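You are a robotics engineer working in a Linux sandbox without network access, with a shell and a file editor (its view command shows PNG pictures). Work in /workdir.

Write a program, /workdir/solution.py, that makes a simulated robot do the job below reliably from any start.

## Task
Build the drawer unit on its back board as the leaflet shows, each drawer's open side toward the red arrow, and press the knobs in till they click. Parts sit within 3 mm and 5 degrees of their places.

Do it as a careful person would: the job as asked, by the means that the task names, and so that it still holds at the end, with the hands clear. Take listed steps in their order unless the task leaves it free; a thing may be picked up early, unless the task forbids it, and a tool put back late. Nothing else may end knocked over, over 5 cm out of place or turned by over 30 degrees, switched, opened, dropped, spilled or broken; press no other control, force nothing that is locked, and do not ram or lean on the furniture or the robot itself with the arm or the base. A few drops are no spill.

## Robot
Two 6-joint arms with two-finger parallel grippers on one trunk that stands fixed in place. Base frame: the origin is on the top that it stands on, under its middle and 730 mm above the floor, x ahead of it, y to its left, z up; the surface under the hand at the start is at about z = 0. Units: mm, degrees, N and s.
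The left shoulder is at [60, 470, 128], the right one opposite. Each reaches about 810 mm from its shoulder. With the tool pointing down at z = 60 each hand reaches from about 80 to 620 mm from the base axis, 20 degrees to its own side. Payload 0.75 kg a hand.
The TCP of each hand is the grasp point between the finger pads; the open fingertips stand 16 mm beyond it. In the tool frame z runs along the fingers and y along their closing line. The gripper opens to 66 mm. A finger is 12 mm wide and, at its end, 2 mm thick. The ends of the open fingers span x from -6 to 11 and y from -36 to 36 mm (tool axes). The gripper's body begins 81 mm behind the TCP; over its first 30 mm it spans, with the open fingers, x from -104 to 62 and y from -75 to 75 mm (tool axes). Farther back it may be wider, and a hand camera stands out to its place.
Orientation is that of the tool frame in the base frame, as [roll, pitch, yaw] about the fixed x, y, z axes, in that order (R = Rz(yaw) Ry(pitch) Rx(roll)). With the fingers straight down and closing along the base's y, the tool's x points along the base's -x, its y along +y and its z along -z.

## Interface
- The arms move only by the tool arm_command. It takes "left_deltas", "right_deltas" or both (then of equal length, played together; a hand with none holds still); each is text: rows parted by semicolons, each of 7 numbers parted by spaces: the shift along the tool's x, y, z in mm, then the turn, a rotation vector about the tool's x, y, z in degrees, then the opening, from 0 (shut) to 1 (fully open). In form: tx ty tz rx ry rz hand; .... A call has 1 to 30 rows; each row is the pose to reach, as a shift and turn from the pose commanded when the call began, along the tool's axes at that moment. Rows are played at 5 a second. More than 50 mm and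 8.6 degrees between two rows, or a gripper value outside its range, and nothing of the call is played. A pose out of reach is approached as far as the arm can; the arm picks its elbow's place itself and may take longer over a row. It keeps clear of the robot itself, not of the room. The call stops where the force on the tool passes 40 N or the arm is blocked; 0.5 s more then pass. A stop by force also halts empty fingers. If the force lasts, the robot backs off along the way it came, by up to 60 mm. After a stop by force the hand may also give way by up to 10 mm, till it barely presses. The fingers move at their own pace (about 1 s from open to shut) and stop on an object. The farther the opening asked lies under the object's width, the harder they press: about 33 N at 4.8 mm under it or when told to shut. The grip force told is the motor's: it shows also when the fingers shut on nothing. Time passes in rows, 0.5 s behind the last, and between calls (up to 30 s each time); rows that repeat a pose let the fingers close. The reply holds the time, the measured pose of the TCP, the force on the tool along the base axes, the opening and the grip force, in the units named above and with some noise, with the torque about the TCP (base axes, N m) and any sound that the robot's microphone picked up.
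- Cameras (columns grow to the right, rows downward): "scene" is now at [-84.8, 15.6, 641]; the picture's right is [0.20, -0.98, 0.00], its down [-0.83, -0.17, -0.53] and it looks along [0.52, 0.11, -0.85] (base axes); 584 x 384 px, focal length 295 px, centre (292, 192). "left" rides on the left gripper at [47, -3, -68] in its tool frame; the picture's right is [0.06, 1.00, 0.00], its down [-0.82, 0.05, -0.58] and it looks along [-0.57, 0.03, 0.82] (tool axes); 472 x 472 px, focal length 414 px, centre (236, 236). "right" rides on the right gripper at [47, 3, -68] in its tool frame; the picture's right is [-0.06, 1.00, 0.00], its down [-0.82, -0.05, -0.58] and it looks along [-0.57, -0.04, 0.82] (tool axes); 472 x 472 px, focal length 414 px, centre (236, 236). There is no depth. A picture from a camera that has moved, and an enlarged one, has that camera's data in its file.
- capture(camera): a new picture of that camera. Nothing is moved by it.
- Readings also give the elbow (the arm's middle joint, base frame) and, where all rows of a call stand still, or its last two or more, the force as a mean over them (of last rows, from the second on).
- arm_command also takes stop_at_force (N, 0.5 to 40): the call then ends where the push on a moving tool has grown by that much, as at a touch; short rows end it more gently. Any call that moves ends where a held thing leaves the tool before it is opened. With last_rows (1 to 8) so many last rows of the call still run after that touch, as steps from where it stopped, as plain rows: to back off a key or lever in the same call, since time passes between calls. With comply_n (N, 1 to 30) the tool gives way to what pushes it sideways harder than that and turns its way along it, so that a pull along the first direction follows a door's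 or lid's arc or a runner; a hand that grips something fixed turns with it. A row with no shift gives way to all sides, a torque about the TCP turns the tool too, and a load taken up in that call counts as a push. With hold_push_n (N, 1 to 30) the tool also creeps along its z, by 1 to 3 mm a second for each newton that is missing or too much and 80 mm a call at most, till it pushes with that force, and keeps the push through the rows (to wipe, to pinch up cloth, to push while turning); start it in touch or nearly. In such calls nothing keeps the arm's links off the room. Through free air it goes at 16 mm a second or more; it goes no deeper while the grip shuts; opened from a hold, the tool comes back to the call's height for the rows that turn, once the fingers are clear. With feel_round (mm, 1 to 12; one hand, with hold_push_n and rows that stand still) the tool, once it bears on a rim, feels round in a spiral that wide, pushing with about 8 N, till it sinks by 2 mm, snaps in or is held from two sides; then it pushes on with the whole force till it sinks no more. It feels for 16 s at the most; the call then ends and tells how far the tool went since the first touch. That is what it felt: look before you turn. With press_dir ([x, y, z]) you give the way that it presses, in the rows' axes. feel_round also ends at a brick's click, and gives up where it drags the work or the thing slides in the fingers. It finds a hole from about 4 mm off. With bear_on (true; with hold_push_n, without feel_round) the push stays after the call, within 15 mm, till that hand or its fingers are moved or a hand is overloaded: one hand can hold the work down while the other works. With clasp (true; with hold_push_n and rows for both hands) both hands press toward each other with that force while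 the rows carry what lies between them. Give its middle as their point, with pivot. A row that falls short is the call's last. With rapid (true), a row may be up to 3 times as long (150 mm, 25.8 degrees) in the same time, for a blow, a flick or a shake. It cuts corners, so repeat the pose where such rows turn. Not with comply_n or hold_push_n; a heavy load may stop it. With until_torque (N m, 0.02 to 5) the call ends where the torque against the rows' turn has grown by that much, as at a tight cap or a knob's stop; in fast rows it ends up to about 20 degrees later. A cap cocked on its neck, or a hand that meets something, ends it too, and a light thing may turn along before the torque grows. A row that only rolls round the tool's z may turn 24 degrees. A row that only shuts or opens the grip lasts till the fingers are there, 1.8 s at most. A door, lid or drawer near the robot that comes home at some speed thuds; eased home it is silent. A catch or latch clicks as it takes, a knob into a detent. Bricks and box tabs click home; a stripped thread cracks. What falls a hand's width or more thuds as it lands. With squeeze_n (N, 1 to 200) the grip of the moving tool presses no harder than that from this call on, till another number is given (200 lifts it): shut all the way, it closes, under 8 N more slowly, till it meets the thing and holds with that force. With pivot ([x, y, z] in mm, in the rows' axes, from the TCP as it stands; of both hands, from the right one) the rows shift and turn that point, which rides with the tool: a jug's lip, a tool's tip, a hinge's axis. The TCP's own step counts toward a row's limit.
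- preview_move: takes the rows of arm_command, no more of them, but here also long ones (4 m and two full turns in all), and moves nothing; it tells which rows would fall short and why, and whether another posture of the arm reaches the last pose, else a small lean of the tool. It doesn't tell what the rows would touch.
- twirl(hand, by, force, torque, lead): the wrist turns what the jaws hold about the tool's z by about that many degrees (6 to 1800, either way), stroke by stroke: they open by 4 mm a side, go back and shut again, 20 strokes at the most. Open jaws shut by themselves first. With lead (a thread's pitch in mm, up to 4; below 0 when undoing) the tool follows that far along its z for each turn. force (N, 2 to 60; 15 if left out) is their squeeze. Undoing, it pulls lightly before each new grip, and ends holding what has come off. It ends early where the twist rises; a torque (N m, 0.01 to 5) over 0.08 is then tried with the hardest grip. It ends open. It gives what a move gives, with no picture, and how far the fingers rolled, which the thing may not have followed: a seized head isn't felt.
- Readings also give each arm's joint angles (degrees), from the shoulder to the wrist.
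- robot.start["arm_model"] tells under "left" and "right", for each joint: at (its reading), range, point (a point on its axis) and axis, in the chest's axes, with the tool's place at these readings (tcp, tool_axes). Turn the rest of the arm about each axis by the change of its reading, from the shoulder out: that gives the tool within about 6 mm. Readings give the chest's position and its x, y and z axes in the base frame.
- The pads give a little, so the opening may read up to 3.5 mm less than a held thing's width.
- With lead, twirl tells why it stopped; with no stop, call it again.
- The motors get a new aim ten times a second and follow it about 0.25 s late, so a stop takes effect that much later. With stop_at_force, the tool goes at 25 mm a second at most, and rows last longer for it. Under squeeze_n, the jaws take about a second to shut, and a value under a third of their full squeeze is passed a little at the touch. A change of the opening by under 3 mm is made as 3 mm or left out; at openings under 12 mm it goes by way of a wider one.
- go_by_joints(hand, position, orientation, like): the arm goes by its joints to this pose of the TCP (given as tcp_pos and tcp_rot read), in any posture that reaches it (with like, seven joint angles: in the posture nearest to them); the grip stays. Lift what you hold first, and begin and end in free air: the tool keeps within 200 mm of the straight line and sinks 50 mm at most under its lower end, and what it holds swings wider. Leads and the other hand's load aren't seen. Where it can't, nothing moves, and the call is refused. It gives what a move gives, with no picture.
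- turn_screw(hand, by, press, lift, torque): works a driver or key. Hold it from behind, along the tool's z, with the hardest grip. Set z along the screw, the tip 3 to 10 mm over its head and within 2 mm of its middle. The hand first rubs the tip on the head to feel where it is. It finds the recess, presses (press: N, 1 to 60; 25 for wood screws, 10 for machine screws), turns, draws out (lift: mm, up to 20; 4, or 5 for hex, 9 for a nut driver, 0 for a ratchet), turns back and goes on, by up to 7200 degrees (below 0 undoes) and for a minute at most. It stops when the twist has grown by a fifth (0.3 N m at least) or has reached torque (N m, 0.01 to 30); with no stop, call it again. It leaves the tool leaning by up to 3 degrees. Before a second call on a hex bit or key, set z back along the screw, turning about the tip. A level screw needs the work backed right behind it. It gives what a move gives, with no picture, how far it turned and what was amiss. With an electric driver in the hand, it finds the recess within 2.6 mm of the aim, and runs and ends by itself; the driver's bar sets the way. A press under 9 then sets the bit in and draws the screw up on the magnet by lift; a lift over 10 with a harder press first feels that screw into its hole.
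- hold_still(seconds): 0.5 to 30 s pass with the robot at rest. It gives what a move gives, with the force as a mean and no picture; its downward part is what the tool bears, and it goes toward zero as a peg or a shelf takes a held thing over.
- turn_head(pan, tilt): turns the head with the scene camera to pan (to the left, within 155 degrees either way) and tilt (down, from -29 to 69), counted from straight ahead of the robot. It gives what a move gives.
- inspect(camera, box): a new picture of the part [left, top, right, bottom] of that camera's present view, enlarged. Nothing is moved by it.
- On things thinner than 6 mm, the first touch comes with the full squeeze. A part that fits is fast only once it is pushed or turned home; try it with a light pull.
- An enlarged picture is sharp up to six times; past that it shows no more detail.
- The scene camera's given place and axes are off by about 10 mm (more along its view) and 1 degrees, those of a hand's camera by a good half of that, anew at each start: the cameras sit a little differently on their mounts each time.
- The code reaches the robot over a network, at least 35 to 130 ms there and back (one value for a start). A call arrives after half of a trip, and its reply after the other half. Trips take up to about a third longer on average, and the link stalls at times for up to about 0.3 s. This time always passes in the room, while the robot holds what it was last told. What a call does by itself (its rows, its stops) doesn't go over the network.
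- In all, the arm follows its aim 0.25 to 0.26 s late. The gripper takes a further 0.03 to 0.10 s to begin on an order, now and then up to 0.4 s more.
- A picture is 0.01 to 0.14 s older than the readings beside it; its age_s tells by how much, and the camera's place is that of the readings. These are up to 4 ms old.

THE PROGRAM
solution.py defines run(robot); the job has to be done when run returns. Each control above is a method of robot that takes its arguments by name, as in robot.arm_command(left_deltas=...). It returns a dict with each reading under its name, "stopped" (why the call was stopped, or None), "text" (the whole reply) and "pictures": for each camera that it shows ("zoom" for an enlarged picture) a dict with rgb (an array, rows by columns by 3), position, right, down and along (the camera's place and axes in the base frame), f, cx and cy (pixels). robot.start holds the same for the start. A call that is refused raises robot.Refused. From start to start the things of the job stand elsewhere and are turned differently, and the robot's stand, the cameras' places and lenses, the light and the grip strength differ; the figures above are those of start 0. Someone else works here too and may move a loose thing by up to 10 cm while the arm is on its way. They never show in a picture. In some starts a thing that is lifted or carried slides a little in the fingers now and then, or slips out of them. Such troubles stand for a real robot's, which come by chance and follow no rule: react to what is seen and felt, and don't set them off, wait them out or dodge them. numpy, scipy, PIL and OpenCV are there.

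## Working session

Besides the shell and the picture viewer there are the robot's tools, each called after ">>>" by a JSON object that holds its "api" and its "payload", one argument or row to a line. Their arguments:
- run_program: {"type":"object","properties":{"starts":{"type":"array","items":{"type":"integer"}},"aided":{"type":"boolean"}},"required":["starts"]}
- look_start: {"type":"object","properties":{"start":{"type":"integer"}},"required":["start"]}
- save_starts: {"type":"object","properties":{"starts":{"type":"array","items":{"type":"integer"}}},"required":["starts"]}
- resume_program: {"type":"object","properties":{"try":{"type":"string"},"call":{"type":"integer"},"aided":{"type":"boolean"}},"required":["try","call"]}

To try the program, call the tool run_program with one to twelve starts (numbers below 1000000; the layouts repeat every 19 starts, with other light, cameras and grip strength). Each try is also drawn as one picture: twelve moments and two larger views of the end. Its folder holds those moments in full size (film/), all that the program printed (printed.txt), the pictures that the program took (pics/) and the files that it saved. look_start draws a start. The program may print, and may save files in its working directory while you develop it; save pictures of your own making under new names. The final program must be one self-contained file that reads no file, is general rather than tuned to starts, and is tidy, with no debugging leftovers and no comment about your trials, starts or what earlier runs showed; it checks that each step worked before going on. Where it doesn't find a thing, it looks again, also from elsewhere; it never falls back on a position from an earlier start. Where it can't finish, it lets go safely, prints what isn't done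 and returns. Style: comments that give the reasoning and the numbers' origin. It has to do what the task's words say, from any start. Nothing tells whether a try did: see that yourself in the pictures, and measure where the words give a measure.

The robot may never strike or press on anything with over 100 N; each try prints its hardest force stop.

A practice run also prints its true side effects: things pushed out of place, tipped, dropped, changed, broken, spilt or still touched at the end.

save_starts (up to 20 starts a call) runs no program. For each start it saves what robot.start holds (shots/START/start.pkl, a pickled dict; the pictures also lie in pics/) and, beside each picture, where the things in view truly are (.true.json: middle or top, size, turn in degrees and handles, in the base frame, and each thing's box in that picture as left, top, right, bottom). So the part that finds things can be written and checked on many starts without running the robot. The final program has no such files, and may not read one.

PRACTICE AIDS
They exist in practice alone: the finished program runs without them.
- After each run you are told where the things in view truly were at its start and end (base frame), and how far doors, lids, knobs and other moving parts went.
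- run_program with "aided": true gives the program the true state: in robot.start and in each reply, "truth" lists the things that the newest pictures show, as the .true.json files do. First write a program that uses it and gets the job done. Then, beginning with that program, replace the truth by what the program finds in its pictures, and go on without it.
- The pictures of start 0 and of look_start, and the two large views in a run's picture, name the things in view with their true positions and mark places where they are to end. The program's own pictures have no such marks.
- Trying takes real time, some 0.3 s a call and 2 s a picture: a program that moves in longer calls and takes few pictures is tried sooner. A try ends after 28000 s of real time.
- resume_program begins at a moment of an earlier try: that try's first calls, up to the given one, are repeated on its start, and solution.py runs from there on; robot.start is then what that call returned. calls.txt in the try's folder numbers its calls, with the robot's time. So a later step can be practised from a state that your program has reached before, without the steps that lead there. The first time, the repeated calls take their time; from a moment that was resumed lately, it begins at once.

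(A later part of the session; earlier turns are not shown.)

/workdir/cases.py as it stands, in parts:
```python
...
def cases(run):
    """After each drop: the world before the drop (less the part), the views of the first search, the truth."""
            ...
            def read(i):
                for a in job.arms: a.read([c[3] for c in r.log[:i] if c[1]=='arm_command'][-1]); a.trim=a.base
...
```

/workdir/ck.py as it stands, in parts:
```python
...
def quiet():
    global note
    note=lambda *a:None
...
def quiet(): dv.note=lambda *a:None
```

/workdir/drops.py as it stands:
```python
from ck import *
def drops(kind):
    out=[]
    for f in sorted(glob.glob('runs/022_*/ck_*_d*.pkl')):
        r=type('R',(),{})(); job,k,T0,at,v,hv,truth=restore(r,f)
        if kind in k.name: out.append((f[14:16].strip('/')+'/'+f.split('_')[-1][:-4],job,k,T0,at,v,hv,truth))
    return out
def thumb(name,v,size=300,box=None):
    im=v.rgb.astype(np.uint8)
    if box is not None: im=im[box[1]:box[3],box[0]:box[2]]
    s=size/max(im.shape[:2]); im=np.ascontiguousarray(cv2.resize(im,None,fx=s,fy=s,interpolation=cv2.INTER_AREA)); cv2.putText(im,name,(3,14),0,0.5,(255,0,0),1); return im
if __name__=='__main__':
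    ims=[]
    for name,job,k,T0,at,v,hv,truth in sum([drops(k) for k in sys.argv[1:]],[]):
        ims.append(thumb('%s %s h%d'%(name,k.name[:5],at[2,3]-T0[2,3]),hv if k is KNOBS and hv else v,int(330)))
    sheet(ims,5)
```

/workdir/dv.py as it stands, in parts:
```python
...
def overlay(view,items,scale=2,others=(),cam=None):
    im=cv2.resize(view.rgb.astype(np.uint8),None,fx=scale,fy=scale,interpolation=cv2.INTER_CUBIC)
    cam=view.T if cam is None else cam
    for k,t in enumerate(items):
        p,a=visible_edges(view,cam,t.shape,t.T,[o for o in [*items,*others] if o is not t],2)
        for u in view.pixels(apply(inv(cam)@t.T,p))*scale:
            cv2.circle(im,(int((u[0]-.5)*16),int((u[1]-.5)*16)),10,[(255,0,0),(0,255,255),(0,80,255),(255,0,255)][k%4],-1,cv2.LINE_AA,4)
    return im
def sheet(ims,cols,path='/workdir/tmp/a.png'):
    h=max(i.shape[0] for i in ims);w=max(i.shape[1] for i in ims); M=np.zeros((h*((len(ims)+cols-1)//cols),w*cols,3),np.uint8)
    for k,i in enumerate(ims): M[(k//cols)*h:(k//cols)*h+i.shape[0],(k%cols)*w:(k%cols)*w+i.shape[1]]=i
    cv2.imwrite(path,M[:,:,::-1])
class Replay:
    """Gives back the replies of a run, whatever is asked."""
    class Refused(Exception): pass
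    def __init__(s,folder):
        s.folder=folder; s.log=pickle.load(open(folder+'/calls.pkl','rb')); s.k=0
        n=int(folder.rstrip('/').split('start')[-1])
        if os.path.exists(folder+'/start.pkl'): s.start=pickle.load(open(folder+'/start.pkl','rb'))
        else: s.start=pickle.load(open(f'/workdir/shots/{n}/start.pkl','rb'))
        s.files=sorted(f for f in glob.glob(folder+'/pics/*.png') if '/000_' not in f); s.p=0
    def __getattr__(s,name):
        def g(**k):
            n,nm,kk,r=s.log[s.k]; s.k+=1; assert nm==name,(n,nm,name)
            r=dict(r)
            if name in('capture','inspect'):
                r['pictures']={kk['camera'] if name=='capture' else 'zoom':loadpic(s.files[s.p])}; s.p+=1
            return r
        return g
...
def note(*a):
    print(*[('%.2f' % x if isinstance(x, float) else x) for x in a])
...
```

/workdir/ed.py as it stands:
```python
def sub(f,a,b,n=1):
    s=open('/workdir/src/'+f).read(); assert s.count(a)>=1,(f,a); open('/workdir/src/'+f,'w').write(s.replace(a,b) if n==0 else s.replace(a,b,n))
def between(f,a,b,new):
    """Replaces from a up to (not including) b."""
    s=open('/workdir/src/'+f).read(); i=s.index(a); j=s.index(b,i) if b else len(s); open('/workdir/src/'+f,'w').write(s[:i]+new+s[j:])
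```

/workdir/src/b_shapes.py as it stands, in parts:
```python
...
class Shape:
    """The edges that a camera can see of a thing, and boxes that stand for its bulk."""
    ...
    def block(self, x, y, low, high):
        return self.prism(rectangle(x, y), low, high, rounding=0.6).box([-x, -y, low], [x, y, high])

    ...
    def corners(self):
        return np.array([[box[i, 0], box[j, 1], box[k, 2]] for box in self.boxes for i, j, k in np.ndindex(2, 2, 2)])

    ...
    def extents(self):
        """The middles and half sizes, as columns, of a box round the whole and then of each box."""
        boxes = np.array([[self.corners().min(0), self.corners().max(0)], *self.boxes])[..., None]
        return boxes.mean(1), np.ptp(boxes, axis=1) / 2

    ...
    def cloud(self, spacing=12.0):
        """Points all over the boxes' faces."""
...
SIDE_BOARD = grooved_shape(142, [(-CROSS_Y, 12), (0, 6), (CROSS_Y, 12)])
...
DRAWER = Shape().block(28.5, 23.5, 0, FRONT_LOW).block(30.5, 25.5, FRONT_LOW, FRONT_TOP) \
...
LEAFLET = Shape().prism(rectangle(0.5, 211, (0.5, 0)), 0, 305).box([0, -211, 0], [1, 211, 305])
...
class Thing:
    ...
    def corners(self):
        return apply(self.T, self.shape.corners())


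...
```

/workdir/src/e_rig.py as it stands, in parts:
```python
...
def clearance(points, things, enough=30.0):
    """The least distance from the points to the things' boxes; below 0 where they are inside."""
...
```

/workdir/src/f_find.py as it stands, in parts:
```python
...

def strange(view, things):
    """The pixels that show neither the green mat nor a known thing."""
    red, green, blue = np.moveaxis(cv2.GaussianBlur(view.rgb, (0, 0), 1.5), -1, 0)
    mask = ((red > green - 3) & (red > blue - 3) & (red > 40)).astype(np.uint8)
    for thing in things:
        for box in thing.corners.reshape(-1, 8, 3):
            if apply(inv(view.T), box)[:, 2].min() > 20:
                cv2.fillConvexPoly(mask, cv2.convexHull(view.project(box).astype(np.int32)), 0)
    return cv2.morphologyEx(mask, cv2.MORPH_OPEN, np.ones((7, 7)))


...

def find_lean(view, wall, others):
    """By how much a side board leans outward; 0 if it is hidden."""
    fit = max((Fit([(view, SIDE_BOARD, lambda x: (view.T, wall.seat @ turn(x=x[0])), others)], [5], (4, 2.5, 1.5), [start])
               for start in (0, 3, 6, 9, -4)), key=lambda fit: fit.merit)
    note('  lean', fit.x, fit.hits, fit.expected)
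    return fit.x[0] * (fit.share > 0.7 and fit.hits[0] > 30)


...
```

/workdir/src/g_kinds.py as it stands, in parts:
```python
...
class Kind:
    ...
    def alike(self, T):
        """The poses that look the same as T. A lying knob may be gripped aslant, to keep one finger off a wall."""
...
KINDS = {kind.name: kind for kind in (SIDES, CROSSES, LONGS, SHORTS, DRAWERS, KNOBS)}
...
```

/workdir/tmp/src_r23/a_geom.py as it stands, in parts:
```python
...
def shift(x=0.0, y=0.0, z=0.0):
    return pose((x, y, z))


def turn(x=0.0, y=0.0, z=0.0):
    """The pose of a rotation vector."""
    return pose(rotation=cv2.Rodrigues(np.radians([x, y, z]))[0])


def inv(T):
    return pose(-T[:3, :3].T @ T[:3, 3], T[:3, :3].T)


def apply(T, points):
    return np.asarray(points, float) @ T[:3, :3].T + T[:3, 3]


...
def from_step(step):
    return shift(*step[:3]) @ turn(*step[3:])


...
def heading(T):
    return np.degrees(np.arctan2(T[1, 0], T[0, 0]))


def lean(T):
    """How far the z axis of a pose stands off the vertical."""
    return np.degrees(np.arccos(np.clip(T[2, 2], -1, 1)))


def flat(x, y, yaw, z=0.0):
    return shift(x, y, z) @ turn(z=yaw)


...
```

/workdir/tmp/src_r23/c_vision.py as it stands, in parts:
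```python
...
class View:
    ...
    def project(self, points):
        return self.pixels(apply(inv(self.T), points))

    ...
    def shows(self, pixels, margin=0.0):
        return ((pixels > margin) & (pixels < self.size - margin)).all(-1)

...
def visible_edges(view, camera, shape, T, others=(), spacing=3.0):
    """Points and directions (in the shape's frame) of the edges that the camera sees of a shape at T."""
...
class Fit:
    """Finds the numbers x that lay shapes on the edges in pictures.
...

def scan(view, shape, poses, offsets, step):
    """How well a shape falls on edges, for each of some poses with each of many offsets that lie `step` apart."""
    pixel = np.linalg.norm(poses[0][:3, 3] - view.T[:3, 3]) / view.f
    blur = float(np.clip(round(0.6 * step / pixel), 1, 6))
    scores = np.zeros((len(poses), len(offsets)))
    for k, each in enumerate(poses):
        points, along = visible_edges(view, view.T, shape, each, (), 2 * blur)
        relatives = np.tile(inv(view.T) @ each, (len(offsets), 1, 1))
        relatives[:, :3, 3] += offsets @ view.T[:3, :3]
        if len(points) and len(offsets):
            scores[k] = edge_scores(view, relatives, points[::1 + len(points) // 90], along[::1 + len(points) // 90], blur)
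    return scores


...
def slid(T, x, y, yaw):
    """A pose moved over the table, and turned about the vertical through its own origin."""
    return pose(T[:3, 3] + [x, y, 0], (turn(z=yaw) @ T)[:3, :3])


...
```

```bash
cd /workdir && export OMP_NUM_THREADS=1 OPENBLAS_NUM_THREADS=1 && cat > t.py <<'E'
from cases import *
quiet(); ims=[]
for c in cases(24):
    if c['name'] in ('1:60','3:105','3:190','3:286','33:60','4:40','4:282','44:245','6:77'):
        for v,b in zip(c['views'],c['blinds']):
            m=strange(v,c['job'].things); im=overlay(v,[t for t in c['job'].things if t.name in KINDS or t.name=='rack'][:0],1)
            im[cv2.morphologyEx(m,cv2.MORPH_GRADIENT,np.ones((3,3)))>0]=(255,0,0)
            s=330/max(im.shape[:2]); im=np.ascontiguousarray(cv2.resize(im,None,fx=s,fy=s,interpolation=cv2.INTER_AREA)); cv2.putText(im,c['name'],(3,14),0,0.5,(255,255,0),1); ims.append(im)
sheet(ims,6)
E
python3 t.py
```

```text
(no output)
```

View /workdir/tmp/a.png

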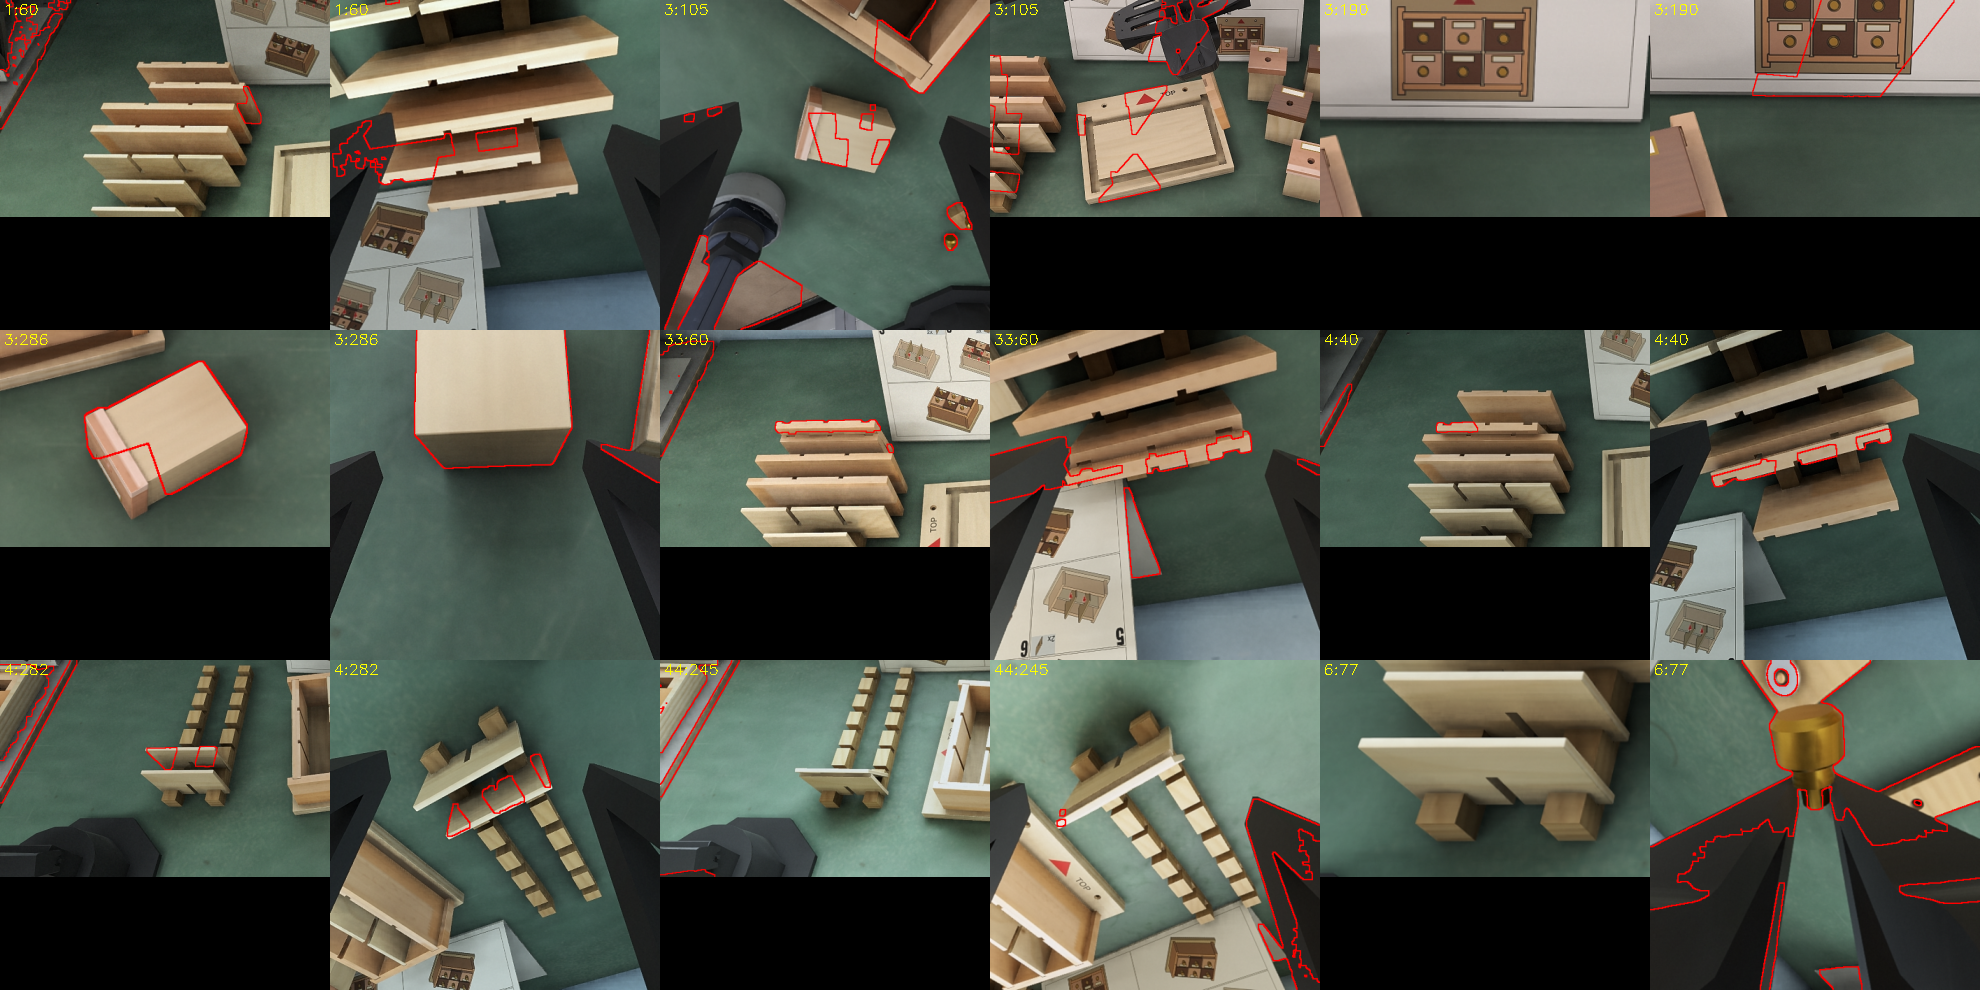

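```bash
cd /workdir && export OMP_NUM_THREADS=1 OPENBLAS_NUM_THREADS=1 && ls runs/024_start3/pics | sort -n | tail -3; cat ed.py; python3 - <<'E'
s=open('dv.py').read()
s=s.replace("sorted(f for f in glob.glob(folder+'/pics/*.png') if '/000_' not in f)","picfiles(folder)")
s=s.replace("class Replay:","def picfiles(folder): return sorted((f for f in glob.glob(folder+'/pics/*.png') if '/000_' not in f),key=lambda f:int(f.split('/')[-1].split('_')[0]))\nclass Replay:")
open('dv.py','w').write(s)
from ed import *
between('f_find.py','def strange(view, things):','def find_lean(','''def not_mat(view):
    red, green, blue = np.moveaxis(cv2.GaussianBlur(view.rgb, (0, 0), 1.5), -1, 0)
    return ((red > green - 3) & (red > blue - 3) & (red > 40)).astype(np.uint8)


def unexplained(view, things, blinds):
    """The pixels near wood that don't lie on the edge of a known thing; the leaflet's drawings count for little."""
    heed = cv2.dilate(not_mat(view), np.ones((9, 9))).astype(np.float32)
    for thing in things:
        if thing.name == "leaflet":
            pixels = view.project([point for point in apply(thing.T, LEAFLET.cloud(30)) if apply(inv(view.T), point)[2] > 20])
            heed *= 1 - 0.7 * cv2.fillConvexPoly(np.zeros_like(heed), cv2.convexHull(pixels.astype(np.int32)), 1)
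        points, _ = visible_edges(view, view.T, thing.shape, thing.T, [each for each in things + blinds if each is not thing], 1)
        for point in apply(thing.T, points):
            radius = 1.5 + 0.8 * view.f / np.linalg.norm(point - view.T[:3, 3])
            cv2.circle(heed, view.project(point).astype(int), round(radius), 0, -1)
    return heed


def find_fallen(views, shape, rests, point, others):
    """The pose of a thing that has come to rest within 17 cm of a point, or None.

    views: pairs of a view and what of the arms is in it. rests: pairs of a tilt and the height of what it rests on.
    These are tried with all turns, all over the table; then the best poses are fitted freely.
    """
    middle = shift(*shape.extents()[0][0, :, 0])

    def fitted(T, reaches=(12, 9, 6, 4, 2.5, 1.5)):
        @lru_cache(maxsize=1)
        def poses(*x):      # a hand's camera may be off by a millimetre or two
            cameras = [shift(*error) @ view.T for (view, _), error in zip(views, np.reshape((0, 0, 0) + x[6:], (-1, 3)))]
            return cameras, T @ middle @ from_step(x[:6]) @ inv(middle)
        fit = Fit([(view, shape, lambda x, k=k: (poses(*x)[0][k], poses(*x)[1]), others + blinds) for k, (view, blinds) in enumerate(views)],
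                  [10] * 6 + [1] * 3 * (len(views) - 1), reaches)
        T = poses(*fit.x)[1]
        points = apply(T, shape.cloud())
        possible = min(clearance(points, others), points[:, 2].min()) > -3.5
        return fit.merit if possible and fit.hits.sum() > 0.7 * max(100, fit.expected.sum()) else -np.inf, T

    spots = point * [1, 1, 0] + np.mgrid[-170:171:5, -170:171:5, :1].reshape(3, -1).T
    for view, blinds in views:
        view.heed, view.maps = unexplained(view, others, blinds), {}
    near_wood = [cv2.dilate(not_mat(view), np.ones((21, 21))) for view, _ in views]
    for (view, _), wood in zip(views, near_wood):
        keep = np.zeros(len(spots), bool)
        for z in (10, 35, 60):
            pixels = view.project(spots + [0, 0, z])
            keep |= ~view.shows(pixels) | (wood[tuple(np.clip(pixels, 0, view.size - 1).astype(int).T[::-1])] > 0)
        spots = spots[keep]
    centre = spots.mean(0)
    poses = [flat(*centre[:2], yaw, level - apply(tilt @ inv(middle), shape.corners())[:, 2].min()) @ tilt @ inv(middle)
             for tilt, level in rests for yaw in np.arange(0, 360 if shape is DRAWER else 180, 7.5)]
    scores, starts = sum(scan(view, shape, poses, spots - centre, 5) for view, _ in views), []
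    for best in np.argsort(-scores, axis=None)[:3000]:
        T = shift(*spots[best % len(spots)] - centre) @ poses[best // len(spots)]
        if len(starts) < 12 and all(abs(apply(T, shape.corners()) - apply(each, shape.corners())).max() > 14 for each in starts) \\
                and clearance(apply(T, shape.cloud()), others) > -6:
            starts.append(T)
    fits = sorted((fitted(T @ middle @ flip @ inv(middle), (10, 7, 4, 2.5, 1.5)) for T in starts for flip in (np.eye(4), turn(z=180))), key=lambda fit: -fit[0])
    # The ways round that look nearly alike.
    fits += [fitted(T @ middle @ flip @ inv(middle), (6, 4, 2.5, 1.5)) for _, T in fits[:3] for flip in (turn(x=180), turn(y=180), turn(z=180))]
    merit, T = max(fits, key=lambda fit: fit[0], default=(-np.inf, None))
    note('  fallen', len(spots), [round(max(fit[0], -99)) for fit in sorted(fits, key=lambda fit: -fit[0])][:12])
    return T if merit > 0 else None


''')
E
cat > t.py <<'E'
from cases import *
import drops
RESTS=[(turn(x=a),l) for l,aa in((0,(-90,-75,-60,-45,-30,30,45,60,75,90)),(8,(0,)),(26,range(-90,91,15))) for a in aa]
C=[c for c in cases(24) if c['part'].shape is not DRAWER]
for name,job,k,T0,at,v,hv,truth in sum([drops.drops(k) for k in ('board','divider')],[]):
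    tr=min(truth,key=lambda t:-min(np.linalg.norm(t['centre']-o.corners.mean(0)) for o in job.things))
    C.append(dict(name=name,job=job,part=Thing(k.name,k.shape,T0),at=at[:3,3],views=[w for w in(v,hv) if w],blinds=[[],[]],truth=tr))
for c in C[int(sys.argv[1])::2]:
    part=c['part']; t=time.time()
    T=find_fallen(list(zip(c['views'],c['blinds'])),part.shape,RESTS,c['at'],c['job'].things)
    tr=c['truth']; b=c['job'].left.base
    print(c['name'],part.name,tr and (apply(b,tr['centre']).round(),tr['yaw'],tr['tilt']),T is not None and (apply(T,[0,0,KINDS[part.name].top/2]).round(),round(heading(T)),round(lean(T))),'%.0fs'%(time.time()-t),flush=True)
E
(python3 t.py 0 > tmp/o0.txt 2>&1 &  python3 t.py 1 > tmp/o1.txt 2>&1; wait); cat tmp/o0.txt tmp/o1.txt | sed 's/array//g' | paste - - | cut -c1-220
```

```text
1389_zoom.png
1391_left.json
1391_left.png
def sub(f,a,b,n=1):
    s=open('/workdir/src/'+f).read(); assert s.count(a)>=1,(f,a); open('/workdir/src/'+f,'w').write(s.replace(a,b) if n==0 else s.replace(a,b,n))
def between(f,a,b,new):
    """Replaces from a up to (not including) b."""
    s=open('/workdir/src/'+f).read(); i=s.index(a); j=s.index(b,i) if b else len(s); open('/workdir/src/'+f,'w').write(s[:i]+new+s[j:])
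  fallen 3597 [-99, -99, -99, -99, -99, -99, -99, -99, -99, -99, -99, -99]	1:60 side board (([424., 341.,  50.]), -90.0, 0) False 9s
  fallen 3254 [59, 58, 58, 57, 56, 56, 56, 26, 26, 25, 25, -99]	1:210 cross board (([440., 480.,   6.]), 176.0, 90) (([443., 480.,   6.]), 175, 90) 11s
  fallen 3225 [-99, -99, -99, -99, -99, -99, -99, -99, -99, -99, -99, -99]	3:105 side board (([419., 387.,  50.]), -89.0, 0) False 10s
  fallen 2500 [36, 35, 35, 34, 14, 14, 12, 5, 1, -99, -99, -99]	3:286 short divider (([256., 399.,  46.]), -90.0, 0) (([250., 401.,  46.]), 90, 0) 7s
  fallen 2763 [39, 39, 37, 37, 2, 1, -3, -4, -99, -99, -99, -99]	4:40 side board (([391., 346.,  67.]), -90.0, 19) (([398., 343.,  69.]), 91, 160) 9s
  fallen 1622 [51, 51, 50, 50, 48, 48, 48, 47, 47, 47, 47, 10]	4:345 short divider (([256., 353.,  29.]), -83.0, 90) (([262., 350.,  31.]), 97, 90) 6s
  fallen 2077 [14, 14, 13, 12, 9, 8, -99, -99, -99, -99, -99, -99]	44:245 short divider (([222., 340.,  61.]), -90.0, 23) (([222., 339.,  62.]), -91, 24) 6s
  fallen 2430 [61, 61, 57, 57, 22, 21, 19, 19, -99, -99, -99, -99]	6:226 long divider (([277., 346.,  46.]), -90.0, 0) (([276., 346.,  46.]), -90, 0) 8s
  fallen 3597 [-99, -99, -99, -99, -99, -99, -99, -99, -99, -99, -99, -99]	14/d0 side board (([424., 326.,  61.]), -90.0, 23) False 9s
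  fallen 3247 [50, 32, -2, -3, -99, -99, -99, -99, -99, -99, -99, -99]	15/d1 cross board (([345., 270.,  50.]), -90.0, 0) (([349., 272.,  50.]), 89, 180) 9s
  fallen 3269 [33, 33, 33, 33, 32, 32, -99, -99, -99, -99, -99, -99]	2/d0 side board (([352., 631.,   6.]), 15.0, 90) (([490., 414.,   7.]), 162, 90) 8s
  fallen 3136 [48, 48, 45, 45, -4, -4, -5, -5, -99, -99, -99, -99]	33/d0 cross board (([322., 645.,  30.]), 180.0, 90) (([385., 326.,  49.]), -90, 0) 9s
  fallen 3307 [61, 61, 61, 61, 19, 19, 13, 13, -99, -99, -99, -99]	26/d1 long divider (([290., 395.,  46.]), -90.0, 0) (([286., 396.,  46.]), -90, 0) 9s
  fallen 3027 [48, 48, 48, 44, 44, 44, 20, 20, 20, 19, 19, 19]	26/d3 short divider (([331., 649.,  39.]), 0.0, 101) (([303., 385.,  30.]), 90, 90) 7s
  fallen 2217 [49, 49, 45, 45, 17, 17, 15, 15, -99, -99, -99, -99]	33/d2 short divider (([217., 337.,  46.]), -90.0, 0) (([221., 337.,  45.]), -89, 0) 5s
  fallen 3470 [48, 48, -99, -99, -99, -99, -99, -99, -99, -99, -99, -99]	1:124 side board (([425., 351.,  50.]), -90.0, 0) (([426., 351.,  49.]), -91, 0) 10s
  fallen 3256 [-99, -99, -99, -99, -99, -99, -99, -99, -99, -99, -99, -99]	3:38 side board (([460., 379.,  50.]), -90.0, 0) False 9s
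  fallen 3207 [48, 48, 48, 48, -1, -1, -3, -4, -4, -7, -17, -99]	3:190 cross board (([378., 378.,  50.]), -90.0, 0) (([372., 381.,  50.]), -91, 0) 11s
  fallen 3433 [-99, -99, -99, -99, -99, -99, -99, -99, -99, -99, -99, -99]	33:60 side board (([433., 330.,  68.]), -90.0, 10) False 10s
  fallen 1709 [28, 27, 27, 26, 10, 10, 8, 8, -99, -99, -99, -99]	4:282 short divider (([252., 350.,  46.]), -90.0, 0) (([258., 348.,  47.]), -90, 0) 6s
  fallen 3568 [52, 52, 51, 51, -2, -2, -2, -2, -8, -11, -99, -99]	44:119 cross board (([375., 350.,  50.]), -90.0, 0) (([375., 349.,  51.]), -90, 0) 10s
  fallen 3170 [-99, -99, -99, -99, -99, -99, -99, -99, -99, -99, -99, -99]	6:77 side board (([390., 347.,  68.]), -89.0, 0) False 9s
  fallen 3498 [-99, -99, -99, -99, -99, -99, -99, -99, -99, -99, -99, -99]	0/d0 side board (([-204.,  684., -688.]), 1.0, 0) False 9s
  fallen 3143 [-99, -99, -99, -99, -99, -99, -99, -99, -99, -99, -99, -99]	15/d0 side board (([330., 654.,  46.]), -1.0, 90) False 8s
  fallen 3118 [42, 42, 42, 42, 42, 42, 42, -99, -99, -99, -99, -99]	15/d2 cross board (([319., 661.,  70.]), 3.0, 90) (([421., 271.,  33.]), -89, 90) 9s
  fallen 3521 [45, 45, 43, 43, -9, -99, -99, -99, -99, -99, -99, -99]	26/d0 cross board (([329., 655.,  23.]), -1.0, 64) (([368., 394.,  49.]), -90, 0) 9s
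  fallen 3500 [47, 47, 47, 46, 46, 46, -99, -99, -99, -99, -99, -99]	37/d0 side board (([329., 699.,  42.]), 1.0, 0) (([479., 380.,  33.]), -103, 90) 9s
  fallen 3205 [52, 51, 48, 48, 22, 22, 21, 20, -99, -99, -99, -99]	26/d2 short divider (([208., 378.,  46.]), -90.0, 0) (([204., 379.,  46.]), 90, 0) 7s
  fallen 2559 [64, 64, 61, 61, 14, 14, 13, 13, -1, -99, -99, -99]	33/d1 long divider (([300., 325.,  46.]), -90.0, 0) (([303., 324.,  45.]), -89, 0) 7s
  fallen 2120 [49, 49, 49, 49, 49, 49, 48, 48, 48, 48, 48, 11]	33/d3 short divider (([322., 666.,  57.]), 3.0, 90) (([308., 323.,  28.]), 91, 90) 5s
```

```bash
cd /workdir && export OMP_NUM_THREADS=1 OPENBLAS_NUM_THREADS=1 && cat > t9.py <<'E'
from cases import *
import dv
RESTS=[(turn(x=a),l) for l,aa in((0,(-90,-75,-60,-45,-30,30,45,60,75,90)),(8,(0,)),(26,range(-90,91,15))) for a in aa]
C=[c for c in cases(24) if c['name'] in ('3:38','6:77','1:60')]
ims=[]
F=dv.Fit; log=[]
class G(F):
    def __init__(s,links,*a,**k):
        F.__init__(s,links,*a,**k); T=links[0][2](s.x)[1]; T0=links[0][2](s.x*0)[1]
        log.append((apply(T0,[0,0,41]).round(),round(heading(T0)),round(lean(T0)),apply(T,[0,0,41]).round(),round(heading(T)),round(lean(T)),s.hits,s.expected,round(s.merit)))
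dv.Fit=G
for c in C:
    log.clear(); find_fallen(list(zip(c['views'],c['blinds'])),SIDE_BOARD,RESTS,c['at'],c['job'].things)
    print(c['name'],c['truth']['centre']); [print(*l) for l in log[:16:2]]
    for v in c['views']:
        im=(v.rgb*(0.3+0.7*v.heed[...,None])).astype(np.uint8); s=480/max(im.shape[:2]); ims.append(cv2.resize(im,None,fx=s,fy=s))
sheet(ims,4)
E
python3 t9.py
```

```text
  fallen 3597 [-99, -99, -99, -99, -99, -99, -99, -99, -99, -99, -99, -99]
1:60 [411.0, 353.0, 50.0]
[476. 348.  33.] 98 45 [471. 353.  43.] 100 47 [49 53] [142 183] -34
[456. 343.  59.] 90 45 [454. 343.  60.] 91 44 [63 72] [155 194] -26
[456. 343.  39.] 90 30 [460. 343.  43.] 88 36 [ 82 101] [201 173] -32
[456. 323.  59.] 90 45 [456. 322.  58.] 89 44 [68 60] [143 173] -23
[471. 373.  33.] 98 45 [468. 375.  36.] 102 44 [37 39] [135 171] -35
[436. 348.  65.] 90 30 [442. 355.  60.] 99 36 [88 57] [245 193] -57
[476. 363.  33.] 90 45 [480. 365.  36.] 89 52 [41 99] [154 165] -29
[436. 333.  65.] 90 30 [443. 338.  62.] 92 37 [90 37] [241 158] -52
  fallen 3256 [-99, -99, -99, -99, -99, -99, -99, -99, -99, -99, -99, -99]
3:38 [453.0, 387.0, 50.0]
[486. 386.  59.] 90 45 [485. 384.  62.] 90 44 [65 73] [168 267] -37
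[486. 401.  59.] 90 45 [490. 406.  52.] 89 44 [75 84] [166 254] -42
[486. 371.  59.] 90 45 [489. 371.  57.] 91 44 [61 81] [169 257] -41
[486. 391.  39.] 90 30 [483. 395.  42.] 97 30 [66 56] [267 261] -75
[486. 416.  59.] 90 45 [488. 417.  54.] 87 44 [67 67] [126 235] -36
[471. 381.  59.] 90 45 [471. 382.  57.] 91 42 [ 72 147] [187 272] -43
[511. 421.  33.] 90 45 [511. 426.  34.] 93 45 [48 28] [153 219] -43
[486. 356.  59.] 90 45 [487. 356.  56.] 88 44 [44 72] [167 251] -53
  fallen 3170 [-99, -99, -99, -99, -99, -99, -99, -99, -99, -99, -99, -99]
6:77 [402.0, 336.0, 68.0]
[416. 351.  65.] 90 30 [415. 352.  70.] 96 34 [43 84] [291 182] -58
[416. 336.  65.] 90 30 [422. 336.  60.] 90 33 [96 97] [298 184] -46
[432. 356.  59.] 90 45 [428. 359.  62.] 93 43 [70 86] [141 246] -26
[427. 351.  59.] 98 45 [420. 351.  69.] 99 44 [26 82] [148 264] -44
[401. 346.  65.] 90 30 [397. 348.  67.] 94 26 [103 115] [254 276] -56
[441. 371.  39.] 90 30 [455. 376.  24.] 92 32 [62 80] [223 189] -48
[357. 351.  32.] 90 90 [353. 352.  27.] 91 87 [54 21] [ 56 149] -17
[436. 371.  39.] 82 30 [438. 372.  42.] 79 34 [51 33] [225 144] -49
```

View /workdir/tmp/a.png

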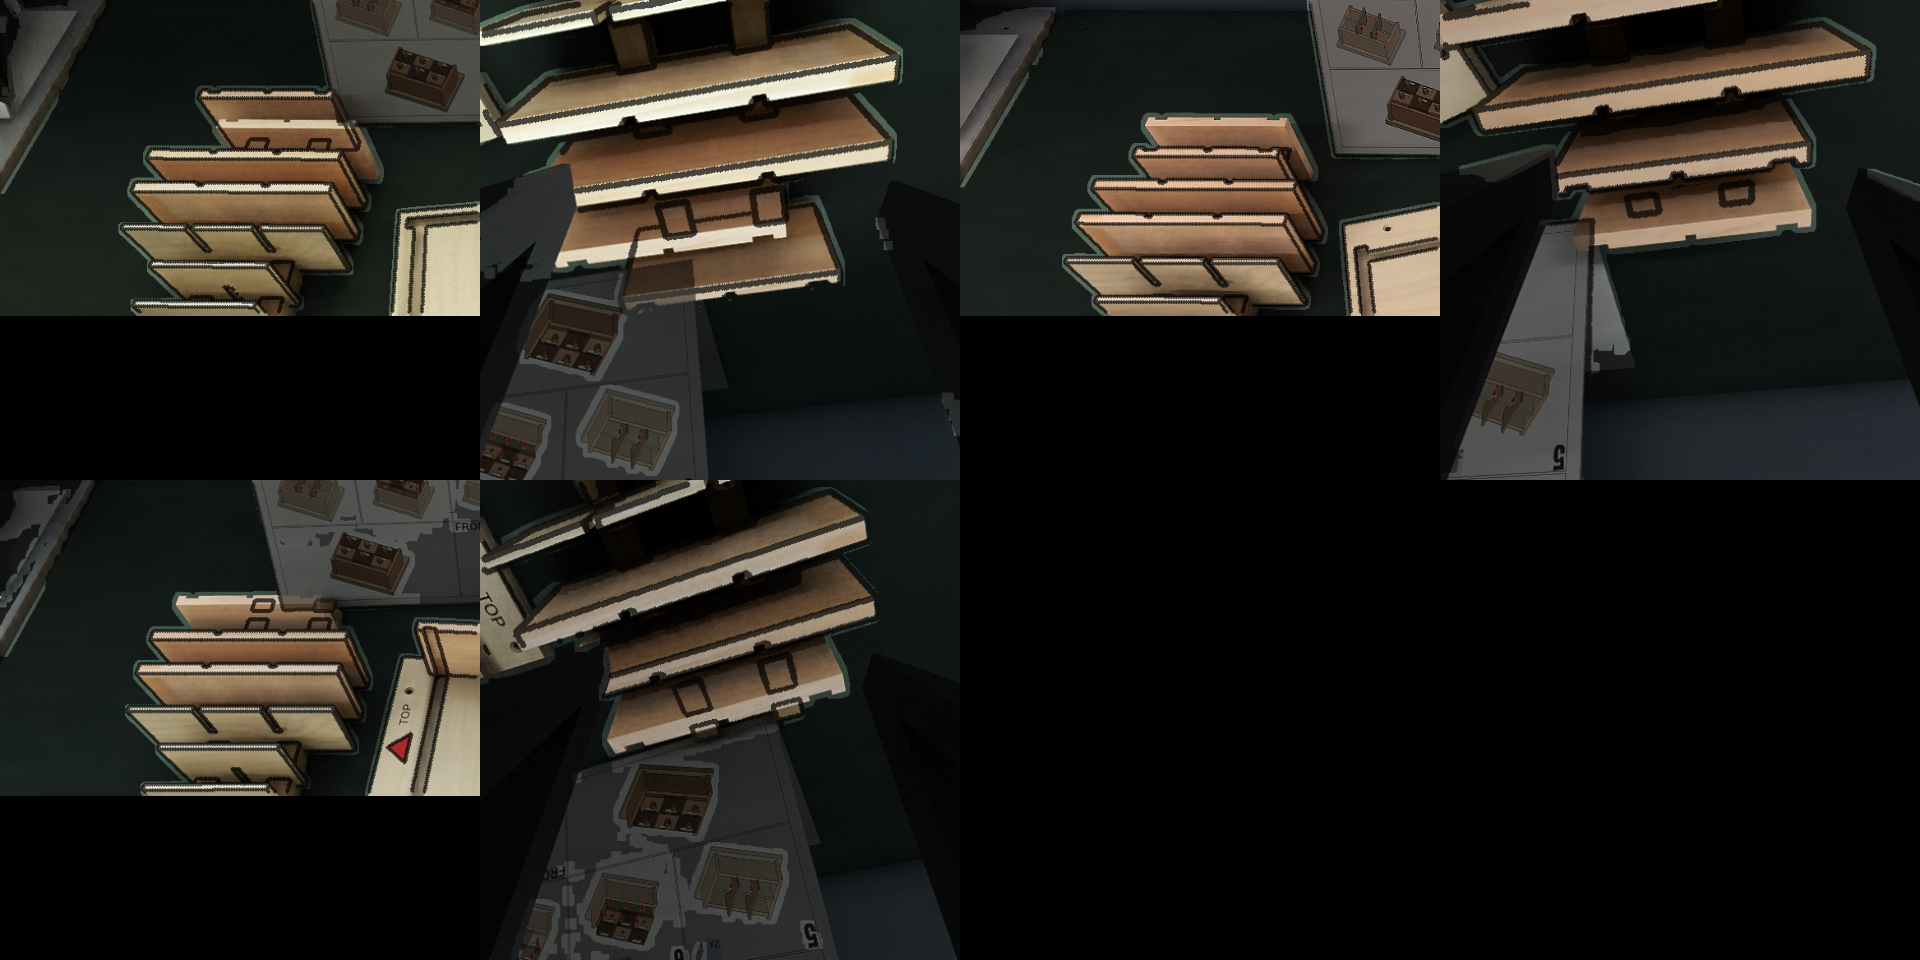

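```bash
cd /workdir && export OMP_NUM_THREADS=1 OPENBLAS_NUM_THREADS=1 && python3 - <<'E'
from ed import *
sub('c_vision.py','''def scan(view, shape, poses, offsets, step):
    """How well a shape falls on edges, for each of some poses with each of many offsets that lie `step` apart."""''','''def scan(view, shape, poses, offsets, step, in_all=False):
    """How well a shape falls on edges, for each of some poses with each of many offsets that lie `step` apart.

    in_all: not the mean over its edges but the sum, so that a pose that shows few of them has no advantage.
    """''')
sub('c_vision.py','''along[::1 + len(points) // 90], blur)
''','''along[::1 + len(points) // 90], blur)
            scores[k] *= len(points) * (blur * pixel) ** 2 if in_all else 1
''')
sub('f_find.py','''    poses = [flat(*centre[:2], yaw, level - apply(tilt @ inv(middle), shape.corners())[:, 2].min()) @ tilt @ inv(middle)
             for tilt, level in rests for yaw in np.arange(0, 360 if shape is DRAWER else 180, 7.5)]
    scores, starts = sum(scan(view, shape, poses, spots - centre, 5) for view, _ in views), []''','''    poses = [flat(*centre[:2], yaw, level - apply(tilt @ inv(middle), shape.corners())[:, 2].min()) @ tilt @ inv(middle)
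             for tilt, level in rests for yaw in np.arange(0, 180, 7.5)]
    x, y, top = shape.corners().max(0)
    scores, starts = sum(scan(view, Shape().block(x, y, 0, top), poses, spots - centre, 5, True) for view, _ in views), []''')
E
(python3 t.py 0 > tmp/o0.txt 2>&1 &  python3 t.py 1 > tmp/o1.txt 2>&1; wait); cat tmp/o0.txt tmp/o1.txt | sed 's/array//g;s/, -99//g;s/  */ /g;s/\.,/,/g' | paste - - | cut -c1-220
```

```text
 fallen 3597 [38, 37, 37, 37]	1:60 side board (([424, 341, 50.]), -90.0, 0) (([425, 342, 49.]), -91, 0) 10s
 fallen 3254 [58, 58, 57, 56, 56, 33, 26, 26, 25]	1:210 cross board (([440, 480, 6.]), 176.0, 90) (([443, 480, 5.]), 175, 90) 11s
 fallen 3225 [42, 42, 41, 38, 38, 38]	3:105 side board (([419, 387, 50.]), -89.0, 0) (([413, 391, 50.]), -90, 0) 9s
 fallen 2500 [36, 35, 35, 34, 14, 14, 12, 1]	3:286 short divider (([256, 399, 46.]), -90.0, 0) (([250, 401, 46.]), 90, 0) 7s
 fallen 2763 [39, 39, 39, 38, 38, 37, 2, 2, 1, -3, -3, -3]	4:40 side board (([391, 346, 67.]), -90.0, 19) (([398, 343, 69.]), 91, 160) 9s
 fallen 1622 [51, 50, 50, 47, 47, 47, 47, 10, 9, 9, 9, 9]	4:345 short divider (([256, 353, 29.]), -83.0, 90) (([262, 350, 31.]), 97, 90) 6s
 fallen 2077 [14, 14, 13, 12, 9, 8]	44:245 short divider (([222, 340, 61.]), -90.0, 23) (([222, 339, 62.]), -91, 24) 7s
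 fallen 2430 [61, 61, 57, 57, 22, 21, 19, 19]	6:226 long divider (([277, 346, 46.]), -90.0, 0) (([276, 346, 46.]), -90, 0) 9s
 fallen 3597 [17, 14]	14/d0 side board (([424, 326, 61.]), -90.0, 23) (([426, 325, 59.]), -90, 22) 9s
 fallen 3247 [51, 50, 50, 32, -2, -2, -3]	15/d1 cross board (([345, 270, 50.]), -90.0, 0) (([349, 272, 50.]), -91, 0) 9s
 fallen 3269 [33, 33, 33, 33, 33, 32, 32, 32]	2/d0 side board (([352, 631, 6.]), 15.0, 90) (([490, 414, 6.]), -18, 90) 9s
 fallen 3136 [48, 48, 48, 45, 45, 45, -4, -4, -5, -5, -5]	33/d0 cross board (([322, 645, 30.]), 180.0, 90) (([385, 326, 49.]), -90, 0) 9s
 fallen 3307 [61, 61, 61, 61, 19, 19, 13, 13]	26/d1 long divider (([290, 395, 46.]), -90.0, 0) (([286, 396, 46.]), -90, 0) 8s
 fallen 3027 [48, 48, 48, 44, 44, 44, 20, 20, 20, 20, 19, 19]	26/d3 short divider (([331, 649, 39.]), 0.0, 101) (([303, 385, 30.]), 90, 90) 7s
 fallen 2217 [49, 49, 45, 45, 17, 17, 15, 15, -3]	33/d2 short divider (([217, 337, 46.]), -90.0, 0) (([221, 337, 45.]), -89, 0) 6s
 fallen 3470 [48, 48, 48, 48, 31, 7]	1:124 side board (([425, 351, 50.]), -90.0, 0) (([426, 351, 49.]), -91, 0) 10s
 fallen 3256 [48, 48, 47, 47, 47, 37]	3:38 side board (([460, 379, 50.]), -90.0, 0) (([455, 384, 50.]), -90, 0) 9s
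 fallen 3207 [48, 48, 48, 48, 48, 48, -1, -1, -1, -3, -3, -4]	3:190 cross board (([378, 378, 50.]), -90.0, 0) (([372, 381, 50.]), -91, 0) 10s
 fallen 3433 [44, 43, 43, 43, -3, -6, -6, -10]	33:60 side board (([433, 330, 68.]), -90.0, 10) (([438, 328, 67.]), 90, 170) 8s
 fallen 1709 [28, 27, 27, 26, 10, 10, 8, 8]	4:282 short divider (([252, 350, 46.]), -90.0, 0) (([258, 348, 47.]), -90, 0) 6s
 fallen 3568 [52, 52, 51, 51, -2, -2, -2, -2, -8, -11]	44:119 cross board (([375, 350, 50.]), -90.0, 0) (([375, 349, 51.]), -90, 0) 11s
 fallen 3170 [44, 44, 44, 44, 44, 44, 43]	6:77 side board (([390, 347, 68.]), -89.0, 0) (([388, 346, 69.]), -89, 0) 9s
 fallen 3498 [50, 50, 50, 50]	0/d0 side board (([-204, 684, -688.]), 1.0, 0) (([418, 341, 68.]), -49, 0) 9s
 fallen 3143 [44, 44, 42, 42, 42, 28]	15/d0 side board (([330, 654, 46.]), -1.0, 90) (([430, 274, 50.]), -90, 0) 8s
 fallen 3118 [42, 42, 42, 42, 42, 42]	15/d2 cross board (([319, 661, 70.]), 3.0, 90) (([421, 271, 33.]), -89, 90) 9s
 fallen 3521 [45, 45, 43, 43, -9]	26/d0 cross board (([329, 655, 23.]), -1.0, 64) (([368, 394, 49.]), -90, 0) 9s
 fallen 3500 [47, 47, 47, 46, 46, 46, 46]	37/d0 side board (([329, 699, 42.]), 1.0, 0) (([479, 380, 33.]), -103, 90) 8s
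 fallen 3205 [52, 51, 48, 48, 22, 22, 21, 20]	26/d2 short divider (([208, 378, 46.]), -90.0, 0) (([204, 379, 46.]), 90, 0) 7s
 fallen 2559 [64, 64, 61, 61, 14, 14, 14, 13, 13, 13, 10, 9]	33/d1 long divider (([300, 325, 46.]), -90.0, 0) (([303, 324, 45.]), -89, 0) 8s
 fallen 2120 [49, 49, 49, 49, 48, 48, 36, 12, 12, 12, 12, 12]	33/d3 short divider (([322, 666, 57.]), 3.0, 90) (([308, 323, 28.]), 91, 90) 6s
```

```bash
cd /workdir && export OMP_NUM_THREADS=1 OPENBLAS_NUM_THREADS=1 && python3 - <<'E'
from ed import *
between('f_find.py','def find_fallen(','def find_lean(','''def find_fallen(views, shape, rests, point, others):
    """The pose of a thing that has come to rest within 17 cm of a point, or None.

    views: pairs of a view and what of the arms is in it. rests: pairs of a tilt and the height of what it rests on.
    A plain block of the thing's size is tried with these, all over the table; then the thing is fitted freely.
    """
    middle, half = (each[0, :, 0] for each in shape.extents())
    block = Shape().block(*half[:2], -half[2], half[2])

    def fitted(T):
        @lru_cache(maxsize=1)
        def poses(*x):      # a hand's camera may be off by a millimetre or two
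            cameras = [shift(*error) @ view.T for (view, _), error in zip(views, np.reshape((0, 0, 0) + x[6:], (-1, 3)))]
            return cameras, T @ from_step(x[:6]) @ shift(*-middle)
        fit = Fit([(view, shape, lambda x, k=k: (poses(*x)[0][k], poses(*x)[1]), others + blinds)
                   for k, (view, blinds) in enumerate(views)], [10] * 6 + [1] * 3 * (len(views) - 1), (10, 7, 4, 2.5, 1.5))
        found = poses(*fit.x)[1]
        return fit.merit * (room(found, shape) > -3.5 and fit.hits.sum() > 0.7 * max(100, fit.expected.sum())), found

    def room(T, shape):
        points = apply(T, shape.cloud())
        return min(clearance(points, others), points[:, 2].min())

    spots = point * [1, 1, 0] + np.mgrid[-170:171:5, -170:171:5, :1].reshape(3, -1).T
    for view, blinds in views:
        view.heed = unexplained(view, others, blinds)
    poses = [flat(*point[:2], yaw, level - apply(tilt, block.corners())[:, 2].min()) @ tilt
             for tilt, level in rests for yaw in np.arange(0, 180, 7.5)]
    scores, starts = sum(scan(view, block, poses, spots - point * [1, 1, 0], 5, True) for view, _ in views), []
    for k, spot in zip(*np.unravel_index(np.argsort(-scores, axis=None)[:3000], scores.shape)):
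        T = slid(poses[k], *(spots[spot] - point)[:2], 0)
        if len(starts) < 10 and room(T, block) > -7 and all(abs(apply(T, block.corners()) - apply(each, block.corners())).max() > 14 for each in starts):
            starts.append(T)
    fits = [fitted(T @ flip) for T in starts for flip in (np.eye(4), turn(x=180), turn(y=180), turn(z=180))]
    merit, T = max(fits, key=lambda fit: fit[0], default=(0, None))
    note('  fallen', [round(fit[0]) for fit in sorted(fits, key=lambda fit: -fit[0]) if fit[0]][:12])
    return T if merit > 3 else None


''')
E
cat > t12.py <<'E'
from cases import *
import drops
RESTS=[(turn(*axis*angle),0) for axis in np.eye(3)[:2] for angle in range(-75,91,15)]
C=[c for c in cases(24) if c['part'].shape is DRAWER]
for name,job,k,T0,at,v,hv,truth in drops.drops('drawer'):
    tr=max(truth,key=lambda t:min(np.linalg.norm(t['centre']-o.corners.mean(0)) for o in job.things)*(np.linalg.norm(t['centre'][:2]-at[:2,3])<150))
    C.append(dict(name=name,job=job,part=Thing(k.name,k.shape,T0),at=at[:3,3],views=[w for w in(v,hv) if w],blinds=[[],[]],truth=tr))
for c in C[int(sys.argv[1])::2]:
    part=c['part']; t=time.time()
    T=find_fallen(list(zip(c['views'],c['blinds'])),part.shape,RESTS,c['at'],c['job'].things)
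    tr=c['truth']; b=c['job'].left.base
    print(c['name'],tr and (apply(b,tr['centre']).round(),tr['yaw'],tr['tilt']),T is not None and (apply(T,[0,0,KINDS[part.name].top/2]).round(),round(heading(T)),round(lean(T))),'%.0fs'%(time.time()-t),flush=True)
E
(python3 t12.py 0 > tmp/o0.txt 2>&1 &  python3 t12.py 1 > tmp/o1.txt 2>&1; wait); cat tmp/o0.txt tmp/o1.txt | sed 's/array//g;s/, -99//g;s/  */ /g;s/\.,/,/g' | paste - - | cut -c1-220
```

```text
 fallen [41, 38, 24, 24]	3:417 (([ 284, -275, 53.]), 48.0, 156) (([ 287, -274, 51.]), 48, 156) 11s
 fallen [85, 15]	3:552 (([ 98, -84, 44.]), 20.0, 0) (([ 99, -85, 42.]), 20, 0) 12s
 fallen [75, 75, 74, 33, 7]	4:633 (([129, -75, 44.]), -117.0, 0) (([133, -78, 43.]), -116, 0) 12s
 fallen [78, 77, 77, 77, 17, 11]	6:558 (([104, -91, 44.]).0, 0) (([105, -91, 44.]), -98, 0) 12s
 fallen [88, 88, 88, 16, 15, 11]	0/d1 (([419, 27, 44.]), -84.0, 0) (([422, 27, 44.]), -85, 0) 10s
 fallen [66, 63, 48]	0/d3 (([ 224, -104, 25.]), 29.0, 88) (([ 288, -185, 43.]), -83, 0) 11s
 fallen [71, 70, 70]	14/d2 (([386, -47, 44.]), -117.0, 0) (([387, -49, 43.]), -117, 0) 11s
 fallen [52, 52, 25, 25]	15/d3 (([ 373, -183, 25.]), -94.0, 88) (([ 370, -181, 24.]), -95, 88) 11s
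 fallen [61, 46]	15/d5 (([ 447, -137, 44.]), -54.0, 0) (([ 443, -255, 43.]), 161, 0) 10s
 fallen [90, 89, 85, 85, 13]	2/d2 (([ 309, -109, 44.]), -89.0, 0) (([ 307, -109, 43.]), -89, 0) 11s
 fallen [75, 75, 75, 73]	26/d4 (([280, -52, 44.]), -110.0, 0) (([279, -52, 43.]), -110, 0) 10s
 fallen [77, 77, 77, 75, 55, 13, 13, 6]	26/d6 (([ 467, -153, 44.]), -92.0, 0) (([ 330, -158, 44.]), 57, 0) 10s
 fallen [61, 60, 48, 43, 32]	33/d5 (([ 330, -341, 44.]), 96.0, 180) (([ 326, -343, 44.]), 97, 180) 10s
 fallen [52, 51, 23]	37/d1 (([ 516, -120, 25.]), -95.0, 88) (([ 522, -113, 24.]), -95, 88) 10s
 fallen [75, 72, 72, 71, 52, 24, 7]	37/d3 (([368, 36, 44.]), -90.0, 0) (([373, 40, 43.]), -90, 0) 10s
 fallen [87, 87, 85, 72, 58, 18, 18]	5/d1 (([489, -29, 44.]), -82.0, 0) (([367, -66, 43.]), 4, 0) 11s
 fallen [75, 56, 7]	3:510 (([114, 34, 44.]), -73.0, 0) (([113, 35, 44.]), -74, 0) 11s
 fallen [88, 15]	4:456 (([ 187, -196, 44.]), -94.0, 0) (([ 191, -199, 42.]), -93, 0) 12s
 fallen [44, 44, 20]	6:428 (([ 339, -102, 30.]), -48.0, 88) (([ 340, -102, 29.]), -46, 88) 12s
 fallen [58, 57, 50, 33, 33, 14]	6:615 (([ 379, -135, 25.]), -23.0, 88) (([ 380, -135, 24.]), -23, 88) 12s
 fallen [86, 86, 86, 86]	0/d2 (([ 286, -182, 44.]), -85.0, 0) (([ 288, -183, 44.]), -85, 0) 11s
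 fallen [85, 85, 85, 85, 80, 11]	14/d1 (([ 382, -184, 44.]), -90.0, 0) (([ 382, -186, 43.]), -90, 0) 11s
 fallen [66, 66, 66]	14/d3 (([ 223, -126, 44.]), -86.0, 0) (([ 222, -126, 45.]), -85, 0) 11s
 fallen [76, 50, 14]	15/d4 (([ 373, -183, 25.]), -94.0, 88) (([ 443, -255, 43.]), 161, 0) 10s
 fallen [88, 88, 88]	2/d1 (([ 324, -205, 44.]), -83.0, 0) (([ 323, -205, 43.]), -84, 0) 11s
 fallen [37, 34, 33, 33, 30, 5, 5, 4, 1]	2/d3 (([453, 5, 45.]), -93.0, 53) (([450, 6, 45.]), -94, 54) 11s
 fallen [86, 86, 86]	26/d5 (([ 467, -153, 44.]), -92.0, 0) (([ 468, -151, 43.]), -92, 0) 10s
 fallen [80, 80, 51, 49]	33/d4 (([ 179, -225, 25.]), -84.0, 88) (([ 176, -226, 25.]), -84, 89) 11s
 fallen [92, 92, 92, 13]	33/d6 (([ 398, -182, 44.]), -91.0, 0) (([ 397, -185, 44.]), -90, 0) 10s
 fallen [85, 85, 84, 84]	37/d2 (([344, -57, 44.]), -78.0, 0) (([349, -53, 44.]), -79, 0) 10s
 fallen [84, 83]	5/d0 (([489, -29, 44.]), -82.0, 0) (([495, -33, 44.]), -82, 0) 10s
 fallen [82, 81, 71, 28, 24, 24]	5/d2 (([493, -30, 44.]), -77.0, 0) (([367, -66, 43.]), 4, 0) 11s
```

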